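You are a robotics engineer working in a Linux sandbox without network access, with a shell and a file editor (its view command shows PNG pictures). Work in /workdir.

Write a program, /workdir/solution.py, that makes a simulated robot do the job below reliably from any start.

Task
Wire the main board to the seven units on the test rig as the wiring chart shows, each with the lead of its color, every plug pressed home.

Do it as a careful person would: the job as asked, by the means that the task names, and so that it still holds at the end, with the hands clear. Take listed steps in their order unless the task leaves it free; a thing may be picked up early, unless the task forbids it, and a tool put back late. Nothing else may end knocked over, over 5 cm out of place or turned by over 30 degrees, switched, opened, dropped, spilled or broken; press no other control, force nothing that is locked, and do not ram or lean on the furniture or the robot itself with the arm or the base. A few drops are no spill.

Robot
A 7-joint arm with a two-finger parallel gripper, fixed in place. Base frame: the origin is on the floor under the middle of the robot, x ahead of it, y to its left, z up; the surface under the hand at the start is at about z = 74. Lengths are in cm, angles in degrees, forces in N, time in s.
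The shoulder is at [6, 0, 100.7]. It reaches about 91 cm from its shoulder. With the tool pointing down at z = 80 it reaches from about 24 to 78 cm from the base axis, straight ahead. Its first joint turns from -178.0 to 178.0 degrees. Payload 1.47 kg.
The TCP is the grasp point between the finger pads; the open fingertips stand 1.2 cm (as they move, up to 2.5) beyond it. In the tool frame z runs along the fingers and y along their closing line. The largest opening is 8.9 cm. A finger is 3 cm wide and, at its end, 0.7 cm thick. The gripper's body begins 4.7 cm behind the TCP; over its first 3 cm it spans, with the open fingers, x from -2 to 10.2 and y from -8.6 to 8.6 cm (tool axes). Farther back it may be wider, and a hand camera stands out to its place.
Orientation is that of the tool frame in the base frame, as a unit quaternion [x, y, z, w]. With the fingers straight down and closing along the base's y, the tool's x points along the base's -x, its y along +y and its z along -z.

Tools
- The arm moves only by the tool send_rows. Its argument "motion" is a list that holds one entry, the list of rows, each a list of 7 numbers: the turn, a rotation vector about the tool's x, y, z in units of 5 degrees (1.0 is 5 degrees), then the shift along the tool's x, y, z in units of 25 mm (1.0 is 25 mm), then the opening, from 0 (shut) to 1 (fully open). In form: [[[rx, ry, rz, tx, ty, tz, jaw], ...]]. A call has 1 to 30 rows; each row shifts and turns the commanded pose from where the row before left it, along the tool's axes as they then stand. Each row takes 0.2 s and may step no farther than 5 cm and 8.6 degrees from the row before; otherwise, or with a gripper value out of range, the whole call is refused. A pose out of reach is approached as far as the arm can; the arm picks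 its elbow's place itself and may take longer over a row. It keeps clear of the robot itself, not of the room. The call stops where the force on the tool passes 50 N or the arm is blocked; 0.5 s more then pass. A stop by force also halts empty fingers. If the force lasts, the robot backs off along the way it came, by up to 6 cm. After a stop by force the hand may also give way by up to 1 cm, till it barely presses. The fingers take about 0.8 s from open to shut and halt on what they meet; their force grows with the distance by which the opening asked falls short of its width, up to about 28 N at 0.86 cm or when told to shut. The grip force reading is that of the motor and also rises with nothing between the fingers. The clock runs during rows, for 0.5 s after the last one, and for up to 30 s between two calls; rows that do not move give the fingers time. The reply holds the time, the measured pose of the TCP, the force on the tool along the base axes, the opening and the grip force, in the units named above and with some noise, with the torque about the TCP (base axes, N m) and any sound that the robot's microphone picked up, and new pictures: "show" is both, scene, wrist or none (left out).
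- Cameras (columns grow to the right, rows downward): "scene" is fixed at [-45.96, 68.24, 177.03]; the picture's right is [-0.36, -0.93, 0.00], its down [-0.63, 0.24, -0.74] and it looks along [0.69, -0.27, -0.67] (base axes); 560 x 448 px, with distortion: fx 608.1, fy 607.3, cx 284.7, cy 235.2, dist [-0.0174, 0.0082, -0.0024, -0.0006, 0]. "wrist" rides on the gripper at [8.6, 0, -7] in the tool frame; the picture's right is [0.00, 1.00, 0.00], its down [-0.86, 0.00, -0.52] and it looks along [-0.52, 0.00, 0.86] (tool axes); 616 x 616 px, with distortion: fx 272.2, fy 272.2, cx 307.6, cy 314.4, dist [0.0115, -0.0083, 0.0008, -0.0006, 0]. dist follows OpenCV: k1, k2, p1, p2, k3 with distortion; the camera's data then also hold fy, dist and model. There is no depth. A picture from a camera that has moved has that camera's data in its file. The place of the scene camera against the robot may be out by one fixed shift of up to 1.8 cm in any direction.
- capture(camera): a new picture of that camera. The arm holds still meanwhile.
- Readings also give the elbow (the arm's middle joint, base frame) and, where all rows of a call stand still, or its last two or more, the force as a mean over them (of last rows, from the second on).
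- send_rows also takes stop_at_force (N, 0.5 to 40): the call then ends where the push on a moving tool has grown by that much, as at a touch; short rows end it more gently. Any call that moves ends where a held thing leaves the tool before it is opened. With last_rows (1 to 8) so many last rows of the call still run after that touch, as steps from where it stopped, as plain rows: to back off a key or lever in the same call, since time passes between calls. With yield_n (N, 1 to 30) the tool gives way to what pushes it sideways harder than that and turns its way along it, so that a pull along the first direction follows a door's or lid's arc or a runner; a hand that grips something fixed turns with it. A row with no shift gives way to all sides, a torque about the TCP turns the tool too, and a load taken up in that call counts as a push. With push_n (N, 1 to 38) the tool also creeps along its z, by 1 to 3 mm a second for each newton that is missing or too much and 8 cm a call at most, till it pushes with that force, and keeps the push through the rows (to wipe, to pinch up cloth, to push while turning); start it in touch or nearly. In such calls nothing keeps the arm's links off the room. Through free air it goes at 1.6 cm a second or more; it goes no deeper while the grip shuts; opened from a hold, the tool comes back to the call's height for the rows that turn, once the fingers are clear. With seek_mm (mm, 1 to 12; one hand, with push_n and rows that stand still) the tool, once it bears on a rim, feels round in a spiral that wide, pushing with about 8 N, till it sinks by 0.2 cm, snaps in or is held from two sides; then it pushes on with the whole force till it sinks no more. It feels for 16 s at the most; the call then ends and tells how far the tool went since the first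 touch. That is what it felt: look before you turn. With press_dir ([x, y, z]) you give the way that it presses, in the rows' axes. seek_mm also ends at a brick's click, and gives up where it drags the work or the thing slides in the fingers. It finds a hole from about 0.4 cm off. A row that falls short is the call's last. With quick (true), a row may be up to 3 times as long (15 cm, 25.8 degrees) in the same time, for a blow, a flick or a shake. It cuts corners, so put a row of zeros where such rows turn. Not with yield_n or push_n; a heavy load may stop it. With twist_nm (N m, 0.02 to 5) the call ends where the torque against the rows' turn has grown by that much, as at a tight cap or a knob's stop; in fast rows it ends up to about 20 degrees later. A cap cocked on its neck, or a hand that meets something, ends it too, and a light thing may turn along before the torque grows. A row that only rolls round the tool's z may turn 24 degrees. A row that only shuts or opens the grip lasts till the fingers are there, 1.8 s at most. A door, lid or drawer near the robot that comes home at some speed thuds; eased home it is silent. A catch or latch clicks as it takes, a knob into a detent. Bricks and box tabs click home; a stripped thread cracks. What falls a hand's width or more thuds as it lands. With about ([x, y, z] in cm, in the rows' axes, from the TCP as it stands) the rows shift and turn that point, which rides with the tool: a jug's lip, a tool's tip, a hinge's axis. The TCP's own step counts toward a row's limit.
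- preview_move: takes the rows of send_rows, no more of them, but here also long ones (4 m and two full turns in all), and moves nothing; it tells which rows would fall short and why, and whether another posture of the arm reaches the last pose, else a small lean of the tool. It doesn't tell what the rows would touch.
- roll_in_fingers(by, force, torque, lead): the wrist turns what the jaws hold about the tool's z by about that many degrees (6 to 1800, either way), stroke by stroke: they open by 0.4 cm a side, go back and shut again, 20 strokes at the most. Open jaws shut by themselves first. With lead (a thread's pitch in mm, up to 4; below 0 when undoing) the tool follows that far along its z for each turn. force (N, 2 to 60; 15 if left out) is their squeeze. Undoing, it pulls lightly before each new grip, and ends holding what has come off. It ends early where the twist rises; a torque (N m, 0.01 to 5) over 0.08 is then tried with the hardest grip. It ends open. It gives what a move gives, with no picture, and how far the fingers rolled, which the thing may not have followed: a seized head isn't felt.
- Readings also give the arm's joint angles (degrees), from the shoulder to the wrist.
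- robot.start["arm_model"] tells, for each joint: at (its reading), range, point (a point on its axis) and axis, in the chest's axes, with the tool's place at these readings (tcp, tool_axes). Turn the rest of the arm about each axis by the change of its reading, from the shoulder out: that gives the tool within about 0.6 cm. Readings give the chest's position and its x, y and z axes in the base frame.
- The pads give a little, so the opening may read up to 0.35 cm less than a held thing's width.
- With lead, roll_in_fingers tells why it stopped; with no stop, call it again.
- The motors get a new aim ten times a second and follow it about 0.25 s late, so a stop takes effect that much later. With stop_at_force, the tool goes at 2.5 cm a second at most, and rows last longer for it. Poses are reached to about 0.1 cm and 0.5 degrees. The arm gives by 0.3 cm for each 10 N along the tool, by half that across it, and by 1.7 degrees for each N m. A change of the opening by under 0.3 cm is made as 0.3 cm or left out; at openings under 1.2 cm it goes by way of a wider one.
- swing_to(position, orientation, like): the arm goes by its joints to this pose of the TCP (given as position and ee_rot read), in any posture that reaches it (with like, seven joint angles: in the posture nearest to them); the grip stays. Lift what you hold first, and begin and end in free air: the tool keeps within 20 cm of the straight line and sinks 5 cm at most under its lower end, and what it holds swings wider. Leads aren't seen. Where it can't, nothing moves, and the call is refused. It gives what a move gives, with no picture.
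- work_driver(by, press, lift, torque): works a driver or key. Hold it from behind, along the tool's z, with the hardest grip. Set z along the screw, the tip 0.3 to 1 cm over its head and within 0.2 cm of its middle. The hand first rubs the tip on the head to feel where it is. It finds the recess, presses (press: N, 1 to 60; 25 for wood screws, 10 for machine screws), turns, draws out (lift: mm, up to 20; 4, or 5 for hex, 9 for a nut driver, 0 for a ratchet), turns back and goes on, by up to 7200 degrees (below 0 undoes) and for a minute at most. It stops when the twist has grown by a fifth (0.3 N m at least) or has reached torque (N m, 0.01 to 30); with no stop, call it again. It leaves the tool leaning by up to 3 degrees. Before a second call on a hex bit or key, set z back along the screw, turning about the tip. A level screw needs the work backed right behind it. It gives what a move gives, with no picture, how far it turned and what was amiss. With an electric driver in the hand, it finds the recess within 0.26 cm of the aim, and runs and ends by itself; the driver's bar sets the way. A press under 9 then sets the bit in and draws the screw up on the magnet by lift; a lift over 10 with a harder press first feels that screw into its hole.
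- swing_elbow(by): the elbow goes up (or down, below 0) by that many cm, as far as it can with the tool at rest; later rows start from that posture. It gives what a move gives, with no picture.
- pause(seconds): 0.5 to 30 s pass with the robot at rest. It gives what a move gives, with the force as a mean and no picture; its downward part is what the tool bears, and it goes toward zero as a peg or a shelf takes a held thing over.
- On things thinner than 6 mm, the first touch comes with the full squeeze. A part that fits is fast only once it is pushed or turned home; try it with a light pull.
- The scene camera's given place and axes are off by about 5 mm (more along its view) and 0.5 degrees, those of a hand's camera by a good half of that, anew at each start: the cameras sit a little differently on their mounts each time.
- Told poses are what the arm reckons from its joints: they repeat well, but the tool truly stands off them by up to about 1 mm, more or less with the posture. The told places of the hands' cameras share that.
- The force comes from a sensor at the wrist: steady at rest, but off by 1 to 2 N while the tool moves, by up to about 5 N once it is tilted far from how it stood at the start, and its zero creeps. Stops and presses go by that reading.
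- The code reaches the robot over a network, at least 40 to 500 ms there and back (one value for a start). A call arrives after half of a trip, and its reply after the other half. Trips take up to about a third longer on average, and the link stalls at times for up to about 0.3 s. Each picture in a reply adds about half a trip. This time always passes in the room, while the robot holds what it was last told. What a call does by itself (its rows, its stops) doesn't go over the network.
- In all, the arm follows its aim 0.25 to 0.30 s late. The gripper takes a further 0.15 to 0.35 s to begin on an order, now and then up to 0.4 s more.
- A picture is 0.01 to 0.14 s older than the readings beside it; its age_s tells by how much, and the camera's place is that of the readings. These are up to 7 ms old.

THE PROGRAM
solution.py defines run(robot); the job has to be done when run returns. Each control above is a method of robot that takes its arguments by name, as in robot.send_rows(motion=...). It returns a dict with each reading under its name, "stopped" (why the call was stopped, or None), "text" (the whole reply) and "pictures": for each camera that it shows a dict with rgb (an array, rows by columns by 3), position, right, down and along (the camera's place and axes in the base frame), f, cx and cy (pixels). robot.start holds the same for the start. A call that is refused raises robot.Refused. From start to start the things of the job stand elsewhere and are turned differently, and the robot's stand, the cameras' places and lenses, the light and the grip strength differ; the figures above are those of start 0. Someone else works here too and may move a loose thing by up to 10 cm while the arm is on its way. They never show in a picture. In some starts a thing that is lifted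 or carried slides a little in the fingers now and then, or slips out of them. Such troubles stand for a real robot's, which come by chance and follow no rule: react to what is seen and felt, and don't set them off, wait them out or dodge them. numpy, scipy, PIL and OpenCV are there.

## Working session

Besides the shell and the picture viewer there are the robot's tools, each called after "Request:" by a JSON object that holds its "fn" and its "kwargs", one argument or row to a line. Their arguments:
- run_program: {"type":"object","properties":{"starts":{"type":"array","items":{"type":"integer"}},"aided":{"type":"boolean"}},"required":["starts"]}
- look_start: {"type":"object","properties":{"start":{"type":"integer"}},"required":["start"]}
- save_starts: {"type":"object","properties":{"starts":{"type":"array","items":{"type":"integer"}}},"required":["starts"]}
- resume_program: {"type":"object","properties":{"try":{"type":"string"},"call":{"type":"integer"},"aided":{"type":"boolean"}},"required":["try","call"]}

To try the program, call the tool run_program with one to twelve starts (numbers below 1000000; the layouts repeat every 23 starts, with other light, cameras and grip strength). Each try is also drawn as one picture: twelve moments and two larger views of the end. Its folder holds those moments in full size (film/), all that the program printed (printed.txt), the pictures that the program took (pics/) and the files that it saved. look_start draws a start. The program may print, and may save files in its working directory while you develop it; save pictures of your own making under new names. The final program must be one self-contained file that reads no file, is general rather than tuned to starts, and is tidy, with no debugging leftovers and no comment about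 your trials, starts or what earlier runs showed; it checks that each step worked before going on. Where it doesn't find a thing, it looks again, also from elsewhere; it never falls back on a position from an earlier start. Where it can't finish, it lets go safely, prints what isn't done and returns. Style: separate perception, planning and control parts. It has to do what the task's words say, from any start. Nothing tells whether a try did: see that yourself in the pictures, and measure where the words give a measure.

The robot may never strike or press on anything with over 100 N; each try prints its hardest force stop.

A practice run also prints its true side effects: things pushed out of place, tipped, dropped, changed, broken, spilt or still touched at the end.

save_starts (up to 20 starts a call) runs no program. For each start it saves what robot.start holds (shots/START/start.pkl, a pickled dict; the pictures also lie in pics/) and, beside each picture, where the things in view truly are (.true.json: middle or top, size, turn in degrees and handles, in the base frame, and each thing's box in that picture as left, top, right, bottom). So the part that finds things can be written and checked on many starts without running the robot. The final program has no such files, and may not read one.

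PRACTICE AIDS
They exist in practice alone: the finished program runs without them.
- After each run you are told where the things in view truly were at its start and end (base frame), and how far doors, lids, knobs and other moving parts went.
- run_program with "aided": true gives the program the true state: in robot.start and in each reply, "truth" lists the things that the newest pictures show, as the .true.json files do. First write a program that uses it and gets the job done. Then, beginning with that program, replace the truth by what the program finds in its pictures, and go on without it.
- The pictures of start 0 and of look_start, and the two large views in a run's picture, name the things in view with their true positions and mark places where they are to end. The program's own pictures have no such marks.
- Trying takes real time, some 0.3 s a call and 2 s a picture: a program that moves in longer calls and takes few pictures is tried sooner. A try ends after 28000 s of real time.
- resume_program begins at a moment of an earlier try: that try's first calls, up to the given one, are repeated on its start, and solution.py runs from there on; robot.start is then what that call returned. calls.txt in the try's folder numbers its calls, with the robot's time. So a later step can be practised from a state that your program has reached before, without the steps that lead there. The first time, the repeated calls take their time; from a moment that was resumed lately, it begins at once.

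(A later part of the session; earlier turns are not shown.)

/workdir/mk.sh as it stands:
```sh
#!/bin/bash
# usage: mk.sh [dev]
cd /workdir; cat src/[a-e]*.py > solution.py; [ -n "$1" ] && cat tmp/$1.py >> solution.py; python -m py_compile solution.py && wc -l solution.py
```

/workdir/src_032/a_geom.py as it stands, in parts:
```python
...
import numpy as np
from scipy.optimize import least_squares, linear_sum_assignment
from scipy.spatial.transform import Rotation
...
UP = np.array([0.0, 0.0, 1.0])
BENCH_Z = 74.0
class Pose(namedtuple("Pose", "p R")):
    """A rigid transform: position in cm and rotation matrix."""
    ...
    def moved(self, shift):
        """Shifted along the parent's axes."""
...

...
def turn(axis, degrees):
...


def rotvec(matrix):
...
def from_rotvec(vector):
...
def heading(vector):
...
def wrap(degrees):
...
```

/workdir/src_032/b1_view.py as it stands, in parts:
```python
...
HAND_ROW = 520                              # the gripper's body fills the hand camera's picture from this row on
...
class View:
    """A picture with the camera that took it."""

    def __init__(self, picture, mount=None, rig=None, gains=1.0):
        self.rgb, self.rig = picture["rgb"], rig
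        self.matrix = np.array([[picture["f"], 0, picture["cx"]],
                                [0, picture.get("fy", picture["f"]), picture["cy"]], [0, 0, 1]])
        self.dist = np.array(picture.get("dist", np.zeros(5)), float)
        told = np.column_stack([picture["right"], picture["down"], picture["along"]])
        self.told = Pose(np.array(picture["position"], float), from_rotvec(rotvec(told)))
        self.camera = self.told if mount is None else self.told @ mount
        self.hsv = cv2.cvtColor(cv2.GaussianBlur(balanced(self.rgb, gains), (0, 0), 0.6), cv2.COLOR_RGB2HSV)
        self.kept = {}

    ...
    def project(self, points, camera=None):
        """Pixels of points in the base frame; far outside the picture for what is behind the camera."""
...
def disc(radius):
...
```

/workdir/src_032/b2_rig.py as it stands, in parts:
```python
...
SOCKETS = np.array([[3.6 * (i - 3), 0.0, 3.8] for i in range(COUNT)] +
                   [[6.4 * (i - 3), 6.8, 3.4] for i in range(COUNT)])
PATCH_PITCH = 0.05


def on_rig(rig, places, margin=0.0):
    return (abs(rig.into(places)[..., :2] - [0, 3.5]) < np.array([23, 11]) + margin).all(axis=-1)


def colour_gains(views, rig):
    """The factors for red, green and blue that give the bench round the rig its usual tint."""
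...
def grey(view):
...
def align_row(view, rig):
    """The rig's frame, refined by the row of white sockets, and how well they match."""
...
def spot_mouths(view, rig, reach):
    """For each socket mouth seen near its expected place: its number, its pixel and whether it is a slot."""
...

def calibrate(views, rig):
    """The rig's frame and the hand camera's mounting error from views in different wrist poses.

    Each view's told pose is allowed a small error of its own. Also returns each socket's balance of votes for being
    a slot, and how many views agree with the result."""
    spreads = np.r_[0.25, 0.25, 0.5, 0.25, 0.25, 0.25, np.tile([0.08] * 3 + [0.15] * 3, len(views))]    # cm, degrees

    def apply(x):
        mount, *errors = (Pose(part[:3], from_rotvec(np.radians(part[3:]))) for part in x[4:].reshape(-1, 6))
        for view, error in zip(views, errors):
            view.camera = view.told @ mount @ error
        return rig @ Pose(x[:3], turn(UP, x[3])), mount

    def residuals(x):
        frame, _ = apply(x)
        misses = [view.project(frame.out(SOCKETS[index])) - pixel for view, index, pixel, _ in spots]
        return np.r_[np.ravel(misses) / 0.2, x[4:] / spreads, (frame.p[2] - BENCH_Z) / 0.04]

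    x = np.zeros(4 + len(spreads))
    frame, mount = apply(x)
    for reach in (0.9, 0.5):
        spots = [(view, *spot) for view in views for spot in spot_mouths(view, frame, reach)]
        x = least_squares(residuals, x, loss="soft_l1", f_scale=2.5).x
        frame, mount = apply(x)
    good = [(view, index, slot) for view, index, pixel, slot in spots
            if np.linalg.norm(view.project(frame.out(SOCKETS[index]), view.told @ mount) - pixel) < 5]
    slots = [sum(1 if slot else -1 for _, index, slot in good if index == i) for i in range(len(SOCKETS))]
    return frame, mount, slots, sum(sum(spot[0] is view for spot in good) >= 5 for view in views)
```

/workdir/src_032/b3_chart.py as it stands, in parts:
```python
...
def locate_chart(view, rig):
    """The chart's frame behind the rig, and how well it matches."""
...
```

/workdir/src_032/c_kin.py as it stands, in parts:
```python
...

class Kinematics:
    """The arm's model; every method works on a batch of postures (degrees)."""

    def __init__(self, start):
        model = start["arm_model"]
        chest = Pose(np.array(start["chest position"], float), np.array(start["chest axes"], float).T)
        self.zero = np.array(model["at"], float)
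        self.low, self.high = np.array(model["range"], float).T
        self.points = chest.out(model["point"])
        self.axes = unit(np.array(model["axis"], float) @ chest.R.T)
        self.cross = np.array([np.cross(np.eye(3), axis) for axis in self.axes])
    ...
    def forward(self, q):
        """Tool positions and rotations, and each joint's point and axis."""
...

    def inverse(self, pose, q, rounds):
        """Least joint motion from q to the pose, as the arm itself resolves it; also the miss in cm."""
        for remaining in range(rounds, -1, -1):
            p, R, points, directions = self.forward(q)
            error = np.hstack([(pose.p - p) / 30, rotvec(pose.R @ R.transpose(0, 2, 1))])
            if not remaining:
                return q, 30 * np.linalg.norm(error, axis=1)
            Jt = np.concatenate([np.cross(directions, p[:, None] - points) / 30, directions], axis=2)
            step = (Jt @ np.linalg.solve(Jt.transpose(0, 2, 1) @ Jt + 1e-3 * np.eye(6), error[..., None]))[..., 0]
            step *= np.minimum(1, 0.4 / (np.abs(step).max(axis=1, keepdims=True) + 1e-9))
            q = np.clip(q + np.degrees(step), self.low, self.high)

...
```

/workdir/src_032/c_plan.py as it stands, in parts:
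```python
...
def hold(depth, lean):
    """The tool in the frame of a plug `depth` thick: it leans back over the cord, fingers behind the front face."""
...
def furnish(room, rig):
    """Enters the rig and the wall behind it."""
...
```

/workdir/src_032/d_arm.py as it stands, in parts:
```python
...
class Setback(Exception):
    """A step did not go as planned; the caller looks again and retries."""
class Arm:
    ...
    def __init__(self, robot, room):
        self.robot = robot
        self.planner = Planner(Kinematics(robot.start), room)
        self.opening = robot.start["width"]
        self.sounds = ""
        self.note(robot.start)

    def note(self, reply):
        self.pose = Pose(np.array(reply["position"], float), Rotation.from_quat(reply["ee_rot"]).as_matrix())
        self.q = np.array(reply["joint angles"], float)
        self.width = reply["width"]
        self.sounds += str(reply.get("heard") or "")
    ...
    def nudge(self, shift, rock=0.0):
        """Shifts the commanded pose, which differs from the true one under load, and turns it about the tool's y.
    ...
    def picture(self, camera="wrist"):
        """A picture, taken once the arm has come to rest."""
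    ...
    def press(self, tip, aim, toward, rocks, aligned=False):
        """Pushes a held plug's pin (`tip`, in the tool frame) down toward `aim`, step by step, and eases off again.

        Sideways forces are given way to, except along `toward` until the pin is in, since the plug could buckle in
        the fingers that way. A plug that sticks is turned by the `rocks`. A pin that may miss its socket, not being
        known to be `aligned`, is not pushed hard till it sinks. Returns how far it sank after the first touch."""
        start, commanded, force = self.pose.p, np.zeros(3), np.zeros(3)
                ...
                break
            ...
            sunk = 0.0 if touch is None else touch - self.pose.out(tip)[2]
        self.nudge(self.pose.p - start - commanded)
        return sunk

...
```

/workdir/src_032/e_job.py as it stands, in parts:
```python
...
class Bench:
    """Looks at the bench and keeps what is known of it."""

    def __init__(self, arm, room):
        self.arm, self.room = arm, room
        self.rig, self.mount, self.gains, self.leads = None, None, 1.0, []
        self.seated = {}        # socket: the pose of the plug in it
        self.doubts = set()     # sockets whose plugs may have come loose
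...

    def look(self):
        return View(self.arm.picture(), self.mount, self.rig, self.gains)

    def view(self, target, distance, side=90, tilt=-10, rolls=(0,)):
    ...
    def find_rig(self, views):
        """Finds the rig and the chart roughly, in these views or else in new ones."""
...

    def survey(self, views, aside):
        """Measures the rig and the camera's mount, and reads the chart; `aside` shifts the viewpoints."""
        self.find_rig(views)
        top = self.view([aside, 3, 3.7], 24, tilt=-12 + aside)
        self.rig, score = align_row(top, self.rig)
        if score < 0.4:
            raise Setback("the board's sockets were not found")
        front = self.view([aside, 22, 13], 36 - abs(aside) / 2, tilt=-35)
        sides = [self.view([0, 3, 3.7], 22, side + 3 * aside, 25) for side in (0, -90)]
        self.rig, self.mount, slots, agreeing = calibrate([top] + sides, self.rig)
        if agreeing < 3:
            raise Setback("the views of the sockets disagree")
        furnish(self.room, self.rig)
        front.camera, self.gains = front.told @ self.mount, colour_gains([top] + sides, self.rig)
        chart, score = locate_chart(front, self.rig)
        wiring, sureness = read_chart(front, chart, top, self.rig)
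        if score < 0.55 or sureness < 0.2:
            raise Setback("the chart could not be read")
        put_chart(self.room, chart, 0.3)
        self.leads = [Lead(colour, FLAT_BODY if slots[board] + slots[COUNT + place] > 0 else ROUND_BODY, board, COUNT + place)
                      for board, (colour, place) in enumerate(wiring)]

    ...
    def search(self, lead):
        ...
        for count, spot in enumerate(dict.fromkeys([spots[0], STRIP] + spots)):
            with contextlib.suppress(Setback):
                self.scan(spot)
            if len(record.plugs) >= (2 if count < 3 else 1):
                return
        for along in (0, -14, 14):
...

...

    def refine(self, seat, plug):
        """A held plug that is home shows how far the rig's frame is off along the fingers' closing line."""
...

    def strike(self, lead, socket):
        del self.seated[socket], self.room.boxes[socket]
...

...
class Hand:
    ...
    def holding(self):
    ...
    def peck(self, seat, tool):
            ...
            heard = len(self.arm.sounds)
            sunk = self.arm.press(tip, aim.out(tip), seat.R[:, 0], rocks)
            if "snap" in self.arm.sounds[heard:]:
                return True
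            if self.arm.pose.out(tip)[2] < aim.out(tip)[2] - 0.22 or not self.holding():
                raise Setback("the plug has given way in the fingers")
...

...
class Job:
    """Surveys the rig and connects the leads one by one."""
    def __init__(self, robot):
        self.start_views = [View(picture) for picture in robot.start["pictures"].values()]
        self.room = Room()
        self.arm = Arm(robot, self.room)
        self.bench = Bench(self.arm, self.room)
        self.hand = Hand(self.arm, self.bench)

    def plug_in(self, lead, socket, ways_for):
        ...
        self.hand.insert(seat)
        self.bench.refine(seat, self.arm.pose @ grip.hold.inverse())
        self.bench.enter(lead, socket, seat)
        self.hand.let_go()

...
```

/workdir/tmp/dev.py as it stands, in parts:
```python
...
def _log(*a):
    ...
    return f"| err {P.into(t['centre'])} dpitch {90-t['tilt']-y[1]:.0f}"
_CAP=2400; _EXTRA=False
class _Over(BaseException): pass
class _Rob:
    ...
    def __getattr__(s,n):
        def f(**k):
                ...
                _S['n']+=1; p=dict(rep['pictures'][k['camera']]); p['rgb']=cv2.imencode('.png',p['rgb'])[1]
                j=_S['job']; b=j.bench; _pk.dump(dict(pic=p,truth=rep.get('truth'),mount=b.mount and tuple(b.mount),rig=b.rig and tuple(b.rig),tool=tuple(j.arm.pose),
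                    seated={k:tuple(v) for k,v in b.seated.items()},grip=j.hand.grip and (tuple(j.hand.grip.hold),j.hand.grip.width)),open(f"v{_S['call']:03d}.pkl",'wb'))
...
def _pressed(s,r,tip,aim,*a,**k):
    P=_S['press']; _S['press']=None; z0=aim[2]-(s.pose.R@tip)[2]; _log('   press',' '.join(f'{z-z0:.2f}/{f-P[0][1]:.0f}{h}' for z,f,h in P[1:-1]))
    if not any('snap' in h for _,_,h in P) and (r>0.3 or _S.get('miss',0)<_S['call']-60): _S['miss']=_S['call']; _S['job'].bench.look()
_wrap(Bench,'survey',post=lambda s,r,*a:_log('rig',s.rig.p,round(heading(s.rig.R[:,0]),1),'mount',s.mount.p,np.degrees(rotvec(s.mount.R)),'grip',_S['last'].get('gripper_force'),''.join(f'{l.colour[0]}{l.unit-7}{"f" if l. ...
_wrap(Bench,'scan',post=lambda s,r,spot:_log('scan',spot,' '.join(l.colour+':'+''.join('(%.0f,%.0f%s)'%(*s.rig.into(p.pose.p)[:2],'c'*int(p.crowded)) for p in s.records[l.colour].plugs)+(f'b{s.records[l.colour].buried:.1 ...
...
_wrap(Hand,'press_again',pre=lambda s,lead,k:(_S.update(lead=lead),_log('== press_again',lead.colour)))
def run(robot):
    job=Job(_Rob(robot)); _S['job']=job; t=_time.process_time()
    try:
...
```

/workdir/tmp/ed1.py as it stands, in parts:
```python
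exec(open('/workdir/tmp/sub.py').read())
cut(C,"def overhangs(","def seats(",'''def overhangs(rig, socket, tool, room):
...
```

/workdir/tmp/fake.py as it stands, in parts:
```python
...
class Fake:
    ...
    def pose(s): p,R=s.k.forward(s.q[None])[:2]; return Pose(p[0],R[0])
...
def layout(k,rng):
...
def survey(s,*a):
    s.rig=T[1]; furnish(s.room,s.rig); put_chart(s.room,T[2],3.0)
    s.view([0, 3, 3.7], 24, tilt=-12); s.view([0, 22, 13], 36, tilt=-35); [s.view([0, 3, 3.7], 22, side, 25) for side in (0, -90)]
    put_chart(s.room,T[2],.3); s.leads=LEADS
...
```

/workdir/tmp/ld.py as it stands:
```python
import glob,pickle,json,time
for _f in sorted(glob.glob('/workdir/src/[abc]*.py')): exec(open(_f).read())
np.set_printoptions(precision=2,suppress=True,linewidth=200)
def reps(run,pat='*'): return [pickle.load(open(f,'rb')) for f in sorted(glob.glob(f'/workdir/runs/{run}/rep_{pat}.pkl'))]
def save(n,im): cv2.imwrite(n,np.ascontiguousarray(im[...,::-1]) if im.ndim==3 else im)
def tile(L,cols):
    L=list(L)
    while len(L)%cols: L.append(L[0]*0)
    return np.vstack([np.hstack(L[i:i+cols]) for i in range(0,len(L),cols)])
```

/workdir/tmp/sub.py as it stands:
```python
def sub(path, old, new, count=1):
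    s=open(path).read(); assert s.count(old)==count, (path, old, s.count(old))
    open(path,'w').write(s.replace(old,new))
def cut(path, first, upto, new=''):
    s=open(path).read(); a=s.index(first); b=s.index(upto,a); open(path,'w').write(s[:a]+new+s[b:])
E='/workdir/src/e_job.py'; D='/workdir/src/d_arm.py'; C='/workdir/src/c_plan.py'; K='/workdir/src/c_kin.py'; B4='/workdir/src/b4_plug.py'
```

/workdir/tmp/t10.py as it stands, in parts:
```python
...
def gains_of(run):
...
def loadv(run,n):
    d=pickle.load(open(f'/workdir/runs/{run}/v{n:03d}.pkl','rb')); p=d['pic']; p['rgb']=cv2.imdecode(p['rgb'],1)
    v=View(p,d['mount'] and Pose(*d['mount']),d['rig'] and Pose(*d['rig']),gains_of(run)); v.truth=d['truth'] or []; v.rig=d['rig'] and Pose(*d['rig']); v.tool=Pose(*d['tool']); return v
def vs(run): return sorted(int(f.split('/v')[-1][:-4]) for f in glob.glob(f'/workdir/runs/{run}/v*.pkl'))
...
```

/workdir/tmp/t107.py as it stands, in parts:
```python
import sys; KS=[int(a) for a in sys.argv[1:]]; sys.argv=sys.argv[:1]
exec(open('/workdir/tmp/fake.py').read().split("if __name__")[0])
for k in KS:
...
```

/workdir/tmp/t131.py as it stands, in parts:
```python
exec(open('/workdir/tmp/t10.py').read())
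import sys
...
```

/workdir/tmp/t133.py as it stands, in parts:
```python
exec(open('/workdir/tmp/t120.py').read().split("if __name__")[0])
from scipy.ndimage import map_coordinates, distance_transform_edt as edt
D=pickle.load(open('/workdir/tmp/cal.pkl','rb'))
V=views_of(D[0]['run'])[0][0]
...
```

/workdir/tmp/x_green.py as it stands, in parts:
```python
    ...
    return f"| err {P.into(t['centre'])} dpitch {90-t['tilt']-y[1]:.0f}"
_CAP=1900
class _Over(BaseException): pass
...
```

```bash
cd /workdir; cat > tmp/p33.py <<'EOF'
exec(open('/workdir/tmp/sub.py').read())
B1='/workdir/src/b1_view.py'; B2='/workdir/src/b2_rig.py'; A='/workdir/src/a_geom.py'
sub(A,'from scipy.optimize','from scipy.ndimage import map_coordinates\nfrom scipy.optimize')
sub(B1,'''    """A picture with the camera that took it."""

    def __init__(self, picture, mount=None, rig=None, gains=1.0):''','''    """A picture with the camera that took it, whose pose is taken as told unless a better one is given."""

    def __init__(self, picture, camera=None, rig=None, gains=1.0):''')
sub(B1,'''        self.told = Pose(np.array(picture["position"], float), from_rotvec(rotvec(told)))
        self.camera = self.told if mount is None else self.told @ mount
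''','''        self.camera = camera or Pose(np.array(picture["position"], float), from_rotvec(rotvec(told)))
''')
s=open(B2).read(); s=s[:s.index('def calibrate')]
s+='''def finger_distances(views):
    """For each quarter pixel, its distance from the outline of the open fingers, which alone are dark in all views."""
    image = np.max([grey(view)[:HAND_ROW] for view in views], axis=0)
    dark, light = np.percentile(image[340:460, 100:516], (3, 60))
    large = cv2.resize(image, None, fx=4, fy=4, interpolation=cv2.INTER_CUBIC)
    fingers = cv2.morphologyEx(np.uint8(large < dark + 0.42 * (light - dark)), cv2.MORPH_OPEN, disc(8))
    outside, inside = (cv2.distanceTransform(mask, cv2.DIST_L2, cv2.DIST_MASK_PRECISE) for mask in (1 - fingers, fingers))
    return (outside - inside) / 4


def calibrate(views, stances, kinematics, rig, mount):
    """Measures the rig's frame, the camera's pose in the tool frame and the offsets of the joints' readings.

    They are fitted to the sockets' mouths in views from different stances and to the outline of the fingers.
    Also returns each socket's balance of votes for being a slot, and how many views agree with the result."""
    # How far each unknown may be off, in cm or degrees: mount, joints, the outline's blur, each stance by itself.
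    spreads = np.r_[0.25, 0.25, 0.5, [0.25] * 3, [0.15] * 7, 0.3, np.tile([0.025] * 3 + [0.04] * 3, len(views))]
    distances = finger_distances(views)

    def small(x):
        return Pose(x[:3], from_rotvec(np.radians(x[3:6])))

    def apply(x):
        frame, camera, offsets = rig @ Pose(x[:3], turn(UP, x[3])), mount @ small(x[4:]), x[10:17]
        for view, stance, error in zip(views, stances, x[18:].reshape(-1, 6)):
            view.camera = kinematics.true_pose(stance, offsets) @ small(error) @ camera
        return frame, camera, offsets

    def residuals(x, trust):
        frame, camera, _ = apply(x)
        misses = [view.project(frame.out(SOCKETS[index])) - pixel for view, index, pixel, _ in spots]
        edges = map_coordinates(distances, 4 * views[0].project(FINGER_OUTLINE, camera).T[::-1] + 1.5, order=1, mode="nearest")
        return np.r_[np.ravel(misses) / 0.2, trust * (edges - x[17]) / 0.3, x[4:] / spreads, (frame.p[2] - BENCH_Z) / 0.05]

    x = np.zeros(4 + len(spreads))
    for reach, trust in ((0.9, 0.0), (0.7, 1.0), (0.4, 1.0)):
        frame = apply(x)[0]
        spots = [(view, *spot) for view in views for spot in spot_mouths(view, frame, reach)]
        x = least_squares(residuals, x, args=(trust,), loss="soft_l1", f_scale=2.5, x_scale=0.1, max_nfev=60).x
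    frame, camera, offsets = apply(np.r_[x[:18], 0 * x[18:]])
    good = [(view, index, slot) for view, index, pixel, slot in spots
            if np.linalg.norm(view.project(frame.out(SOCKETS[index])) - pixel) < 3]
    slots = [sum(1 if slot else -1 for _, index, slot in good if index == i) for i in range(len(SOCKETS))]
    return frame, camera, offsets, slots, sum(sum(spot[0] is view for spot in good) >= 5 for view in views)
'''
open(B2,'w').write(s)
sub(B2,'''PATCH_PITCH = 0.05
''','''PATCH_PITCH = 0.05
# Points on the edges of the fully open fingers that the hand camera sees against the background, in the tool frame.
FINGER_OUTLINE = np.vstack([np.linspace(first, last, count) * [1, side, 1] for side in (1, -1) for first, last, count in (
    ([1.528, 5.173, -0.4], [1.528, 5.173, 0.8], 5), ([1.528, 4.722, 1.063], [1.528, 5.023, 1.063], 4),
    ([-1.0, 4.422, 1.054], [1.0, 4.422, 1.054], 6), ([-1.372, 4.422, -1.2], [-1.372, 4.422, 0.7], 6))])
''')
sub(K,'''

class Kinematics:''','''
Stance = namedtuple("Stance", "q tool")     # the joint angles and the tool's pose, as the arm tells them


class Kinematics:''')
sub(K,'''    def inverse(self, pose, q, rounds):''','''    def true_pose(self, stance, offsets):
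        """Where the tool is in a stance if the joints truly stand so many degrees beyond their readings."""
        told, true = map(Pose, *self.forward(np.array([stance.q, stance.q + offsets]))[:2])
        return true @ told.inverse() @ stance.tool

    def inverse(self, pose, q, rounds):''')
sub(D,'''        self.sounds = ""
        self.note(robot.start)

    def note(self, reply):
        self.pose = Pose(np.array(reply["position"], float), Rotation.from_quat(reply["ee_rot"]).as_matrix())
        self.q = np.array(reply["joint angles"], float)
''','''        self.offsets = np.zeros(7)
        self.sounds = ""
        self.note(robot.start)

    def note(self, reply):
        self.q = np.array(reply["joint angles"], float)
        self.stance = Stance(self.q, Pose(np.array(reply["position"], float), Rotation.from_quat(reply["ee_rot"]).as_matrix()))
        self.pose = self.planner.kinematics.true_pose(self.stance, self.offsets)
''')
sub(D,'''known to be `aligned`, is not pushed hard till it sinks. Returns how far it sank after the first touch."""''',
'''known to be `aligned`, is not pushed hard till it sinks. Returns how far it sank after the first touch, and how
        high over `aim` it ended."""''')
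sub(D,'''        self.nudge(self.pose.p - start - commanded)
        return sunk''','''        left = self.pose.out(tip)[2] - aim[2]
        self.nudge(self.pose.p - start - commanded)
        return sunk, left''')
sub(E,'''            sunk = self.arm.press(tip, aim.out(tip), seat.R[:, 0], rocks)
''','''            sunk, left = self.arm.press(tip, aim.out(tip), seat.R[:, 0], rocks)
''')
sub(E,'''if self.arm.pose.out(tip)[2] < aim.out(tip)[2] - 0.22 or not self.holding():''','''if left < -0.2 or left + sunk < 0.3 or not self.holding():''')
cut(E,'    def refine(self','    def strike(')
sub(E,'''        self.bench.refine(seat, self.arm.pose @ grip.hold.inverse())
''','')
sub(E,'''    def __init__(self, arm, room):
        self.arm, self.room = arm, room
        self.rig, self.mount, self.gains, self.leads = None, None, 1.0, []
''','''    def __init__(self, arm, room, told_camera):
        self.arm, self.room = arm, room
        self.told_mount = self.mount = arm.pose.inverse() @ told_camera
        self.rig, self.gains, self.leads = None, 1.0, []
''')
sub(E,'''        return View(self.arm.picture(), self.mount, self.rig, self.gains)
''','''        picture = self.arm.picture()
        return View(picture, self.arm.pose @ self.mount, self.rig, self.gains)
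''')
cut(E,'    def survey(self','        chart, score = locate_chart(front','''    def survey(self, views, aside):
        """Measures the rig, the camera's mount and the arm, and reads the chart; `aside` shifts the viewpoints."""
        self.find_rig(views)
        top = self.view([aside, 3, 3.7], 24, tilt=-12 + aside)
        views, stances = [top], [self.arm.stance]
        self.rig, score = align_row(top, self.rig)
        if score < 0.4:
            raise Setback("the board's sockets were not found")
        front, front_stance = self.view([aside, 22, 13], 36 - abs(aside) / 2, tilt=-35), self.arm.stance
        for side in (0, -90, 180):
            views.append(self.view([0, 3, 3.7], 22, side + 3 * aside, 25))
            stances.append(self.arm.stance)
        model = self.arm.planner.kinematics
        rig, mount, offsets, slots, agreeing = calibrate(views, stances, model, self.rig, self.told_mount)
        if agreeing < 3:
            raise Setback("the views of the sockets disagree")
        self.rig, self.mount, self.arm.offsets = rig, mount, offsets
        furnish(self.room, self.rig)
        front.camera, self.gains = model.true_pose(front_stance, offsets) @ mount, colour_gains(views, self.rig)
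''')
sub(E,'''        self.start_views = [View(picture) for picture in robot.start["pictures"].values()]
''','''        self.start_views = [View(robot.start["pictures"][camera]) for camera in ("wrist", "scene")]
''')
sub(E,'Bench(self.arm, self.room)','Bench(self.arm, self.room, self.start_views[0].camera)')
T='/workdir/tmp/dev.py'
sub(T,"_CAP=2400","_CAP=1900")
sub(T,"tool=tuple(j.arm.pose),","tool=tuple(j.arm.pose),stance=(j.arm.q,tuple(j.arm.stance.tool)),offsets=j.arm.offsets,gains=b.gains,")
sub(T,"'mount',s.mount.p,np.degrees(rotvec(s.mount.R)),","'mount',(s.told_mount.inverse()@s.mount).p,np.degrees(rotvec(s.told_mount.R.T@s.mount.R)),'dq',s.arm.offsets,")
sub(T,"z0=aim[2]-(s.pose.R@tip)[2];","z0=aim[2]-(s.pose.R@tip)[2]-(s.pose.p-s.stance.tool.p)[2];")
sub(T,"(r>0.3 or","(r[0]>0.3 or")
sub(T,"def run(robot):","""_cal=calibrate
def calibrate(views,stances,*a):
    r=_cal(views,stances,*a); sp=[spot_mouths(v,r[0],0.4) for v in views]
    e=map_coordinates(finger_distances(views),4*views[0].project(FINGER_OUTLINE,r[1]).T[::-1]+1.5,order=1,mode='nearest')
    _log('calibrate',[(len(s),round(float(np.median([np.linalg.norm(v.project(r[0].out(SOCKETS[i]))-p) for i,p,_ in s] or [9])),2)) for v,s in zip(views,sp)],'edge %.2f %.2f'%(e.mean(),e.std()),'agree',r[4]); return r
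def run(robot):""")
EOF
python tmp/p33.py && ./mk.sh dev
cat > tmp/t136.py <<'EOF'
import sys
exec(open('/workdir/tmp/ld.py').read())
for run in sys.argv[1:]:
    out,rig,mount,start=pickle.load(open(f'/workdir/runs/{run}/sets.pkl','rb')); rig=Pose(*rig); kin=Kinematics(start)
    print([(i,wrap(heading(Pose(*o['tool']).R[:,0])-heading(rig.R[:,0])).__round__()) for i,o in enumerate(out)])
    m0=Pose(*out[0]['tool']).inverse()@View(out[0]['pic']).camera
    for idx in ([0,2,3],[0,2,3,21],[0,2,3,20],[0,2,3,19]):
        views=[View(out[i]['pic']) for i in idx]; st=[Stance(out[i]['q'],Pose(*out[i]['tool'])) for i in idx]
        t=time.time(); r=calibrate(views,st,kin,rig.moved([0.3,-0.3,0]),m0); print(idx,r[0].p,(m0.inverse()@r[1]).p,r[2],r[3],r[4],round(time.time()-t,1))
EOF
python tmp/t136.py 032_start71 032_start76
```

```text
2133 solution.py
[(0, 90), (1, 90), (2, 0), (3, -90), (4, 90), (5, 90), (6, 90), (7, 45), (8, 0), (9, 0), (10, -1), (11, 0), (12, -45), (13, -90), (14, -90), (15, -90), (16, -90), (17, -90), (18, -135), (19, -135), (20, -135), (21, -180), (22, -180), (23, -180), (24, -180), (25, 135), (26, 90), (27, 90)]
[0, 2, 3] [44.74 -8.89 73.99] [-0.06  0.21  0.57] [-0.   -0.4   0.11 -0.05 -0.05  0.12 -0.07] [-3, -3, 3, -1, 3, 3, -2, -2, -3, 2, -1, 2, -2, 2] 3 1.8
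[0, 2, 3, 21] [44.75 -8.88 73.99] [-0.06  0.22  0.57] [-0.   -0.42  0.15 -0.05 -0.04  0.11 -0.06] [-3, -4, 4, -2, 4, 4, -3, -2, -3, 2, -2, 3, -3, 2] 4 2.8
[0, 2, 3, 20] [44.72 -8.88 73.95] [-0.07  0.21  0.57] [ 0.   -0.4   0.13 -0.03 -0.06  0.13 -0.04] [-4, -4, 3, -2, 4, 4, -3, -3, -4, 3, -1, 3, -3, 2] 4 2.8
[0, 2, 3, 19] [44.75 -8.87 73.98] [-0.05  0.21  0.57] [ 0.   -0.39  0.14 -0.06 -0.05  0.13 -0.1 ] [-4, -4, 3, -2, 4, 4, -3, -3, -4, 3, -1, 3, -3, 2] 4 2.3
[(0, 90), (1, 90), (2, 0), (3, -90), (4, 90), (5, 90), (6, 90), (7, 45), (8, 0), (9, 0), (10, 0), (11, 0), (12, -45), (13, -90), (14, -90), (15, -90), (16, -90), (17, -90), (18, -135), (19, -135), (20, -135), (21, 180), (22, 180), (23, 180), (24, 180), (25, 135), (26, 90), (27, 90)]
[0, 2, 3] [54.69 -9.05 73.98] [-0.11  0.11  0.55] [ 0.    0.17 -0.06 -0.02  0.01  0.01 -0.04] [-3, -3, 3, -2, 3, 3, -3, -1, -2, 1, -1, 1, -2, 0] 3 1.5
[0, 2, 3, 21] [54.66 -9.1  73.98] [-0.13  0.11  0.54] [-0.    0.13 -0.11  0.   -0.04  0.01  0.06] [-3, -4, 4, -3, 4, 4, -4, -1, -2, 1, -2, 1, -2, 0] 4 2.6
[0, 2, 3, 20] [54.68 -9.08 74.  ] [-0.13  0.11  0.54] [ 0.    0.15 -0.07 -0.02 -0.04 -0.    0.06] [-4, -4, 4, -3, 4, 4, -4, -2, -3, 2, -1, 1, -3, 0] 4 2.1
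[0, 2, 3, 19] [54.66 -9.06 73.97] [-0.12  0.11  0.55] [ 0.    0.16 -0.07 -0.01 -0.06  0.03  0.04] [-4, -4, 4, -3, 4, 4, -4, -2, -3, 2, -1, 1, -2, 0] 4 2.1
```

```bash
cd /workdir; cat > tmp/p34.py <<'EOF'
exec(open('/workdir/tmp/sub.py').read())
sub(E,'''            views.append(self.view([0, 3, 3.7], 22, side + 3 * aside, 25))
            stances.append(self.arm.stance)
''','''            with contextlib.suppress(Setback):
                views.append(self.view([0, 3, 3.7], 22, side + 3 * aside, 25))
                stances.append(self.arm.stance)
''')
sub('/workdir/tmp/fake.py','for side in (0, -90)]','for side in (0, -90, 180)]')
sub('/workdir/tmp/t10.py',"d['rig'] and Pose(*d['rig']),gains_of(run))","d['rig'] and Pose(*d['rig']),d['gains'])")
sub('/workdir/tmp/t10.py',"View(p,d['mount'] and Pose(*d['mount']),","View(p,Pose(*d['tool'])@Pose(*d['mount']),")
EOF
cp tmp/t10.py tmp/t10old.py; python tmp/p34.py && ./mk.sh dev
cat > tmp/t137.py <<'EOF'
exec(open('/workdir/tmp/fake.py').read().split("if __name__")[0])
for k in map(int,sys.argv[1:]):
    rng=np.random.default_rng(k); T=layout(k%23,rng); f=Fake(T[0]); f.grip=0; j=Job(f); out=[]
    try: j.bench.survey(); print(k,f.t.__round__(),f.nsw,j.arm.q.round(),end=' | ')
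    except Setback as e: print(k,'!!',e)
EOF
python tmp/t137.py $(seq 0 11) > tmp/o1 & python tmp/t137.py $(seq 12 22) > tmp/o2; wait; cat tmp/o1 tmp/o2
```

```text
2134 solution.py
0 23 3 [152. -49. -99.  98. -59.  81. -71.] | 1 23 3 [-58.  38.  67.  99. 134. -72. 113.] | 2 23 3 [-55.  36.  66. 100. 136. -71. 115.] | 3 25 4 [-75.  47.  82. 102. -57.  79. -69.] | 4 23 3 [  20.   46.  -64.   83. -145.  -70.   45.] | 5 25 4 [-73.  37.  72. 102. -47.  71. -77.] | 6 23 3 [-39.  36.  43.  85. 145. -70. 101.] | 7 23 3 [-75.  52.  91. 108. -61.  84. -59.] | 8 25 4 [-80.  47.  84. 104. -57.  78. -72.] | 9 26 5 [ 158.  -49. -101.   95.  -58.   81.  -69.] | 10 27 6 [ 122.  -37. -120.   94.  137.  -71.  102.] | 11 24 3 [ 114.  -48. -100.   98.  -57.   81.  -65.] | 12 25 4 [   3.   45.  -54.   75. -150.  -70.   41.] | 13 27 6 [  13.   46.  -60.   80. -147.  -70.   44.] | 14 23 3 [-25.  35.  17.  77. 160. -68.  86.] | 15 26 6 [-27.  36.  14.  76. 162. -68.  82.] | 16 23 3 [-75.  38.  80. 109. -49.  73. -68.] | 17 24 4 [-29.  38.  17.  73. 160. -69.  82.] | 18 24 4 [-59.  37.  68. 100. 134. -72. 113.] | 19 24 4 [-28.  39.  17.  72. 159. -70.  83.] | 20 26 6 [-39.  37.  42.  84. 145. -70. 100.] | 21 23 3 [-58.  38.  67.  99. 134. -72. 113.] | 22 24 3 [ 119.  -37. -120.   94.  136.  -71.  100.] | 
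```

Request:
{"fn": "run_program", "kwargs": {
  "starts": [71,76]
}}

```text
start 71: the program ran to its end; ended at 1353 s after 828 calls; force stops 0; side effects: none; picture: runs/033_start71/film.png
truly, at the start (base frame, cm): red lead middle [51.7, -40.1, 74.3]; red plug middle [37.4, -40.8, 74.7], turned -88.0 degrees; red plug middle [66.0, -39.6, 74.7], turned -88.0 degrees; blue lead middle [52.8, 21.8, 74.3]; blue plug middle [38.6, 20.4, 74.7], turned -85.0 degrees; blue plug middle [67.1, 23.1, 74.7], turned -85.0 degrees; white lead middle [46.7, 17.9, 74.3]; white plug middle [32.6, 15.6, 74.6], turned -81.0 degrees; white plug middle [60.8, 20.0, 74.6], turned -81.0 degrees; yellow lead middle [44.5, -34.2, 74.3]; yellow plug middle [30.2, -32.7, 74.7], turned -96.0 degrees; yellow plug middle [58.7, -35.9, 74.7], turned -96.0 degrees; purple lead middle [45.3, -51.4, 74.3]; purple plug middle [31.3, -48.3, 74.6], turned -103.0 degrees; purple plug middle [59.2, -54.7, 74.6], turned -103.0 degrees; orange lead middle [41.1, 27.3, 74.3]
truly, at the end (base frame, cm): red lead middle [45.6, 7.0, 81.8]; red plug middle [51.4, 10.2, 78.7], turned 4.0 degrees; red plug middle [44.7, -1.7, 79.0], turned 4.0 degrees; blue lead middle [49.2, 5.5, 83.6]; blue plug middle [51.6, 3.8, 78.6], turned 0.0 degrees; blue plug middle [44.7, 1.8, 79.0], turned 0.0 degrees; white lead middle [50.5, -9.7, 82.6]; white plug middle [51.6, -2.6, 78.7], turned 179.0 degrees; white plug middle [44.7, -12.6, 79.0], turned 179.0 degrees; yellow lead middle [51.0, -11.0, 83.5]; yellow plug middle [44.7, -9.1, 79.0], turned -93.0 degrees; yellow plug middle [51.6, -9.0, 78.6], turned 90.0 degrees; purple lead middle [49.0, -12.1, 84.4]; purple plug middle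 [51.6, -15.4, 78.6], turned 0.0 degrees; purple plug middle [44.7, -5.5, 79.0], turned 1.0 degrees; orange lead middle [49.9, -22.1, 81.7]
seated 14 time 1352.7

start 76: the program ran to its end; ended at 1309 s after 807 calls; force stops 0; side effects: none; picture: runs/033_start76/film.png
truly, at the start (base frame, cm): red lead middle [65.7, -41.0, 74.3]; red plug middle [51.4, -39.7, 74.7], turned -96.0 degrees; red plug middle [79.9, -42.6, 74.7], turned -96.0 degrees; blue lead middle [50.6, 30.6, 74.3]; blue plug middle [36.3, 30.8, 74.7], turned -91.0 degrees; blue plug middle [64.9, 30.2, 74.7], turned -91.0 degrees; white lead middle [56.7, 17.8, 74.3]; white plug middle [42.9, 14.1, 74.6], turned -75.0 degrees; white plug middle [70.6, 21.3, 74.6], turned -75.0 degrees; yellow lead middle [54.9, -37.4, 74.3]; yellow plug middle [40.7, -36.2, 74.7], turned -95.0 degrees; yellow plug middle [69.2, -38.8, 74.7], turned -95.0 degrees; purple lead middle [54.4, -49.1, 74.3]; purple plug middle [40.2, -50.7, 74.6], turned -84.0 degrees; purple plug middle [68.6, -47.6, 74.6], turned -84.0 degrees; orange lead middle [65.0, 23.8, 74.3]
truly, at the end (base frame, cm): red lead middle [58.3, 6.7, 81.2]; red plug middle [61.6, 10.2, 78.6], turned 0.0 degrees; red plug middle [54.8, -1.8, 79.0], turned 1.0 degrees; blue lead middle [58.3, 4.8, 84.3]; blue plug middle [61.5, 3.8, 78.6], turned 1.0 degrees; blue plug middle [54.6, 1.8, 79.0], turned 0.0 degrees; white lead middle [60.3, -8.2, 85.4]; white plug middle [54.7, -12.6, 79.1], turned -1.0 degrees; white plug middle [61.6, -2.6, 78.6], turned 0.0 degrees; yellow lead middle [60.7, -10.3, 81.8]; yellow plug middle [54.8, -9.0, 79.0], turned -62.0 degrees; yellow plug middle [61.5, -9.0, 78.6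], turned 90.0 degrees; purple lead middle [59.3, -12.0, 84.4]; purple plug middle [61.6, -15.4, 78.6], turned 0.0 degrees; purple plug middle [54.7, -5.4, 79.0], turned 0.0 degrees; orange lead middle [58.4, -22.8, 83.3]
white lead: the arm was stopped: stopped in row 7: the held thing left the tool; the commanded pose is now the measured one
seated 14 time 1309.1
```

```bash
cd /workdir; python tmp/ev.py 033_start71 033_start76; for r in 033_start71 033_start76; do grep -h "calibrate\|rig \|press \|HOME\|IN \|SETBACK\|check" runs/$r/log.txt | cut -c1-210; echo; done
```

```text
start71 53.whAlay 75.whAnogrip whA:62/0 whB:59/-90 grA:68/0x2r grB:58/0 puA:68/-180 puB:59/-90 369.yeAnogrip yeA:68/-90 yeB:59/-90 reA:68/-180 reB:51/-90 546.reBHOOK blA:68/-180r blB:62/-90 orA:68/0 orB:65/-90
start76 43.whATHUD 43.whA!left_the_tool whA:59/0 whB:57/-180 grA:68/0x2 grB:58/-180 puA:68/-180r puB:59/-90 yeA:56/-60 yeB:61/-90 reA:68/-180 reB:54/-90r blA:68/-180 blB:49/-90 orA:68/0x2r orB:62/-90
[24 35s] calibrate [(12, 0.14), (9, 0.19), (13, 0.16), (9, 0.07)] edge 0.01 0.26 agree 4
[24 35s] rig [44.72 -8.93 73.99] -90.0 mount [-0.13  0.34  0.64] [-0.21  0.13  0.07] dq [-0.   -0.42  0.09 -0.04 -0.09  0.15 -0.13] grip None b1 r0 p4f y3 w2f g6f o5 
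[118 217s]    press 0.95/-0 0.75/3 0.61/6 0.49/10 0.40/13 0.32/15 -0.04/13snap -0.04/17 -0.07/22
[118 217s]   HOME off [ 0.04 -0.05  0.04]
[158 291s]    press 1.04/0 0.85/3 0.80/7 0.65/9 0.55/12 0.14/16snap 0.13/14 0.12/17 0.10/22
[158 291s]   HOME off [ 0.04  0.01 -0.14]
[198 367s]    press 0.94/-0 0.81/4 0.81/8 0.80/12 0.79/17
[213 387s]    press 0.98/0 0.79/3 0.74/7 0.65/10 0.58/12 0.53/17 0.46/21 -0.10/12snapr-4 -0.11/17 -0.12/21
[213 387s]   HOME off [-0.19  0.02  0.09]
[258 465s]    press 0.87/0 0.74/3 0.64/7 0.60/10 0.42/12 0.37/15 -0.02/11snap -0.03/16 -0.03/20 -0.10/23
[258 465s]   HOME off [ 0.11 -0.05  0.08]
[308 556s]    press 0.87/-0 0.73/2 0.62/5 0.56/10 0.40/12 0.31/14 -0.06/11snap -0.07/17 -0.08/21
[308 556s]   HOME off [0.01 0.01 0.03]
[350 624s]    press 0.89/1 0.75/4 0.67/6 0.63/9 0.49/11 0.39/16 0.01/11snap -0.00/16 -0.02/21
[350 624s]   HOME off [-0.04  0.03 -0.03]
[410 731s]    press 0.93/0 0.77/2 0.69/4 0.50/7 0.42/12 0.36/15 -0.05/10snap -0.06/15 -0.07/21
[410 731s]   HOME off [ 0.01 -0.01  0.04]
[450 798s]    press 0.97/0 0.82/2 0.73/5 0.62/8 0.50/11 0.45/14 0.38/17 0.32/20 -0.08/16snap -0.09/22
[450 798s]   HOME off [-0.02  0.04  0.03]
[500 890s]    press 0.95/0 0.78/3 0.67/5 0.52/8 0.41/12 0.32/15 -0.05/10snap -0.06/15 -0.08/21
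[500 890s]   HOME off [ 0.04 -0.02  0.05]
[543 966s]    press 1.01/0 0.81/3 0.69/6 0.57/8 0.45/12 0.36/16 -0.03/12snap -0.04/16 -0.07/23
[543 966s]   HOME off [-0.05  0.04  0.02]
[596 1066s]    press 1.16/0 0.98/4 0.83/6 0.68/10 0.59/14 0.56/18 0.48/22 -0.00/14snapr-4 -0.01/19 -0.05/23
[596 1066s]   HOME off [-0.07 -0.03  0.01]
[641 1144s]    press 0.95/0 0.80/3 0.69/6 0.58/8 0.51/11 0.44/15 0.39/18 0.00/16snap -0.02/19 -0.04/23
[641 1144s]   HOME off [ 0.01 -0.   -0.01]
[688 1228s]    press 1.02/-0 0.85/2 0.70/4 0.57/8 0.47/10 0.40/14 0.01/10snap -0.00/14 -0.02/19 -0.09/23
[688 1228s]   HOME off [ 0.13 -0.01  0.06]
[731 1302s]    press 0.96/0 0.86/4 0.84/8 0.77/10 0.45/10 0.38/13 0.30/16 -0.07/11snap -0.08/15 -0.09/18 -0.10/23
[731 1302s]   HOME off [0.03 0.02 0.06]
[762 1353s] check blJ 0.5 blU 0.7 reJ 0.8 reU 0.6 puJ 0.8 puU 0.6 yeJ 0.9 yeU 0.4 whJ 0.5 whU 0.6 grJ 0.8 grU 0.9 orJ 0.9 orU 0.6 | out []

[20 31s] calibrate [(11, 0.18), (9, 0.3), (9, 0.23), (9, 0.18)] edge 0.10 0.37 agree 4
[20 31s] rig [54.65 -9.08 73.98] -90.1 mount [0.05 0.11 0.54] [0.16 0.03 0.26] dq [ 0.03  0.1  -0.1   0.01 -0.03  0.02  0.07] grip None b1 r0 p4f y3 w2f g6f o5 
[43 70s] SETBACK carry the arm was stopped: stopped in row 7: the held thing left the tool; the commanded pose is now the measured one w 0.0 q [ -51.   56.   76.  123. -135.   42.   95.]
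[91 150s]    press 0.90/0 0.70/3 0.60/7 0.50/9 0.40/12 0.33/15 -0.08/12snap -0.08/16 -0.14/20
[91 150s]   HOME off [ 0.14 -0.04  0.11]
[131 223s]    press 0.94/1 0.79/4 0.72/7 0.68/10 0.51/12 0.46/14 0.04/11snap 0.04/15 0.03/20
[131 223s]   HOME off [-0.03  0.   -0.06]
[174 302s]    press 0.89/-0 0.77/4 0.77/8 0.75/13 0.74/16
[189 322s]    press 0.85/-0 0.65/2 0.57/5 0.50/9 0.35/11 0.30/15 0.22/18 -0.13/15snap -0.14/18 -0.18/23
[189 322s]   HOME off [-0.13 -0.01  0.15]
[230 395s]    press 0.99/0 0.79/3 0.72/4 0.67/8 0.64/11 0.51/13 0.43/15 0.38/18 -0.01/15snap -0.02/19 -0.02/22
[230 395s]   HOME off [-0.    0.   -0.02]
[279 484s]    press 1.12/1 1.00/3 0.89/6 0.80/9 0.75/13 0.69/17 0.65/20 0.10/11snapr-4 0.10/16 0.08/20
[279 484s]   HOME off [ 0.01  0.01 -0.11]
[326 568s]    press 0.93/1 0.77/4 0.70/6 0.57/8 0.52/10 0.49/12 0.41/15 0.02/12snap 0.02/16 0.01/21
[326 568s]   HOME off [-0.03 -0.   -0.05]
[376 660s]    press 1.01/0 0.90/2 0.76/4 0.68/8 0.53/10 0.46/12 0.39/15 0.01/13snap -0.00/18 -0.01/22
[376 660s]   HOME off [-0.03 -0.01 -0.04]
[418 730s]    press 0.92/1 0.76/3 0.72/7 0.66/9 0.45/11 0.39/13 0.32/15 -0.09/12snap -0.10/16 -0.10/19 -0.11/24
[418 730s]   HOME off [0.03 0.08 0.07]
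[469 827s]    press 0.93/1 0.74/4 0.64/6 0.53/8 0.45/11 0.36/14 -0.04/11snap -0.04/15 -0.05/20 -0.08/23
[469 827s]   HOME off [0.05 0.02 0.05]
[514 905s]    press 1.07/2 0.91/4 0.83/5 0.78/10 0.68/12 0.63/16 0.58/20 0.53/22 -0.04/13snapr-4 -0.04/18 -0.05/23
[514 905s]   HOME off [-0.03  0.02 -0.01]
[565 1000s]    press 0.90/1 0.73/3 0.66/5 0.50/8 0.43/11 0.32/15 -0.03/12snap -0.05/16 -0.08/21
[565 1000s]   HOME off [ 0.05 -0.03  0.04]
[610 1079s]    press 1.24/0 1.08/2 0.98/4 0.88/7 0.74/9 0.67/13 0.60/16 0.19/12snap 0.17/17 0.16/21
[610 1079s]   HOME off [ 0.03  0.06 -0.19]
[655 1165s]    press 0.98/0 0.84/4 0.83/8 0.83/11 0.82/17
[671 1187s]    press 1.09/0 0.94/4 0.84/6 0.81/10 0.76/13 0.65/16 0.60/20 0.56/24 0.02/13snapr-4 0.01/19 -0.01/22
[671 1187s]   HOME off [-0.17 -0.01 -0.03]
[716 1266s]    press 0.93/0 0.79/3 0.70/5 0.65/8 0.55/10 0.50/12 0.46/15 0.38/17 -0.02/16snap -0.03/18 -0.04/21
[716 1266s]   HOME off [ 0.04  0.11 -0.  ]
[742 1309s] check blJ 0.8 blU 0.8 reJ 0.9 reU 0.6 puJ 0.8 puU 0.7 yeJ 0.9 yeU 0.3 whJ 0.4 whU 0.5 grJ 0.8 grU 0.8 orJ 0.8 orU 0.7 | out []
```

```bash
cd /workdir; rm -rf src_033; cp -r src src_033
```

```text
(no output)
```

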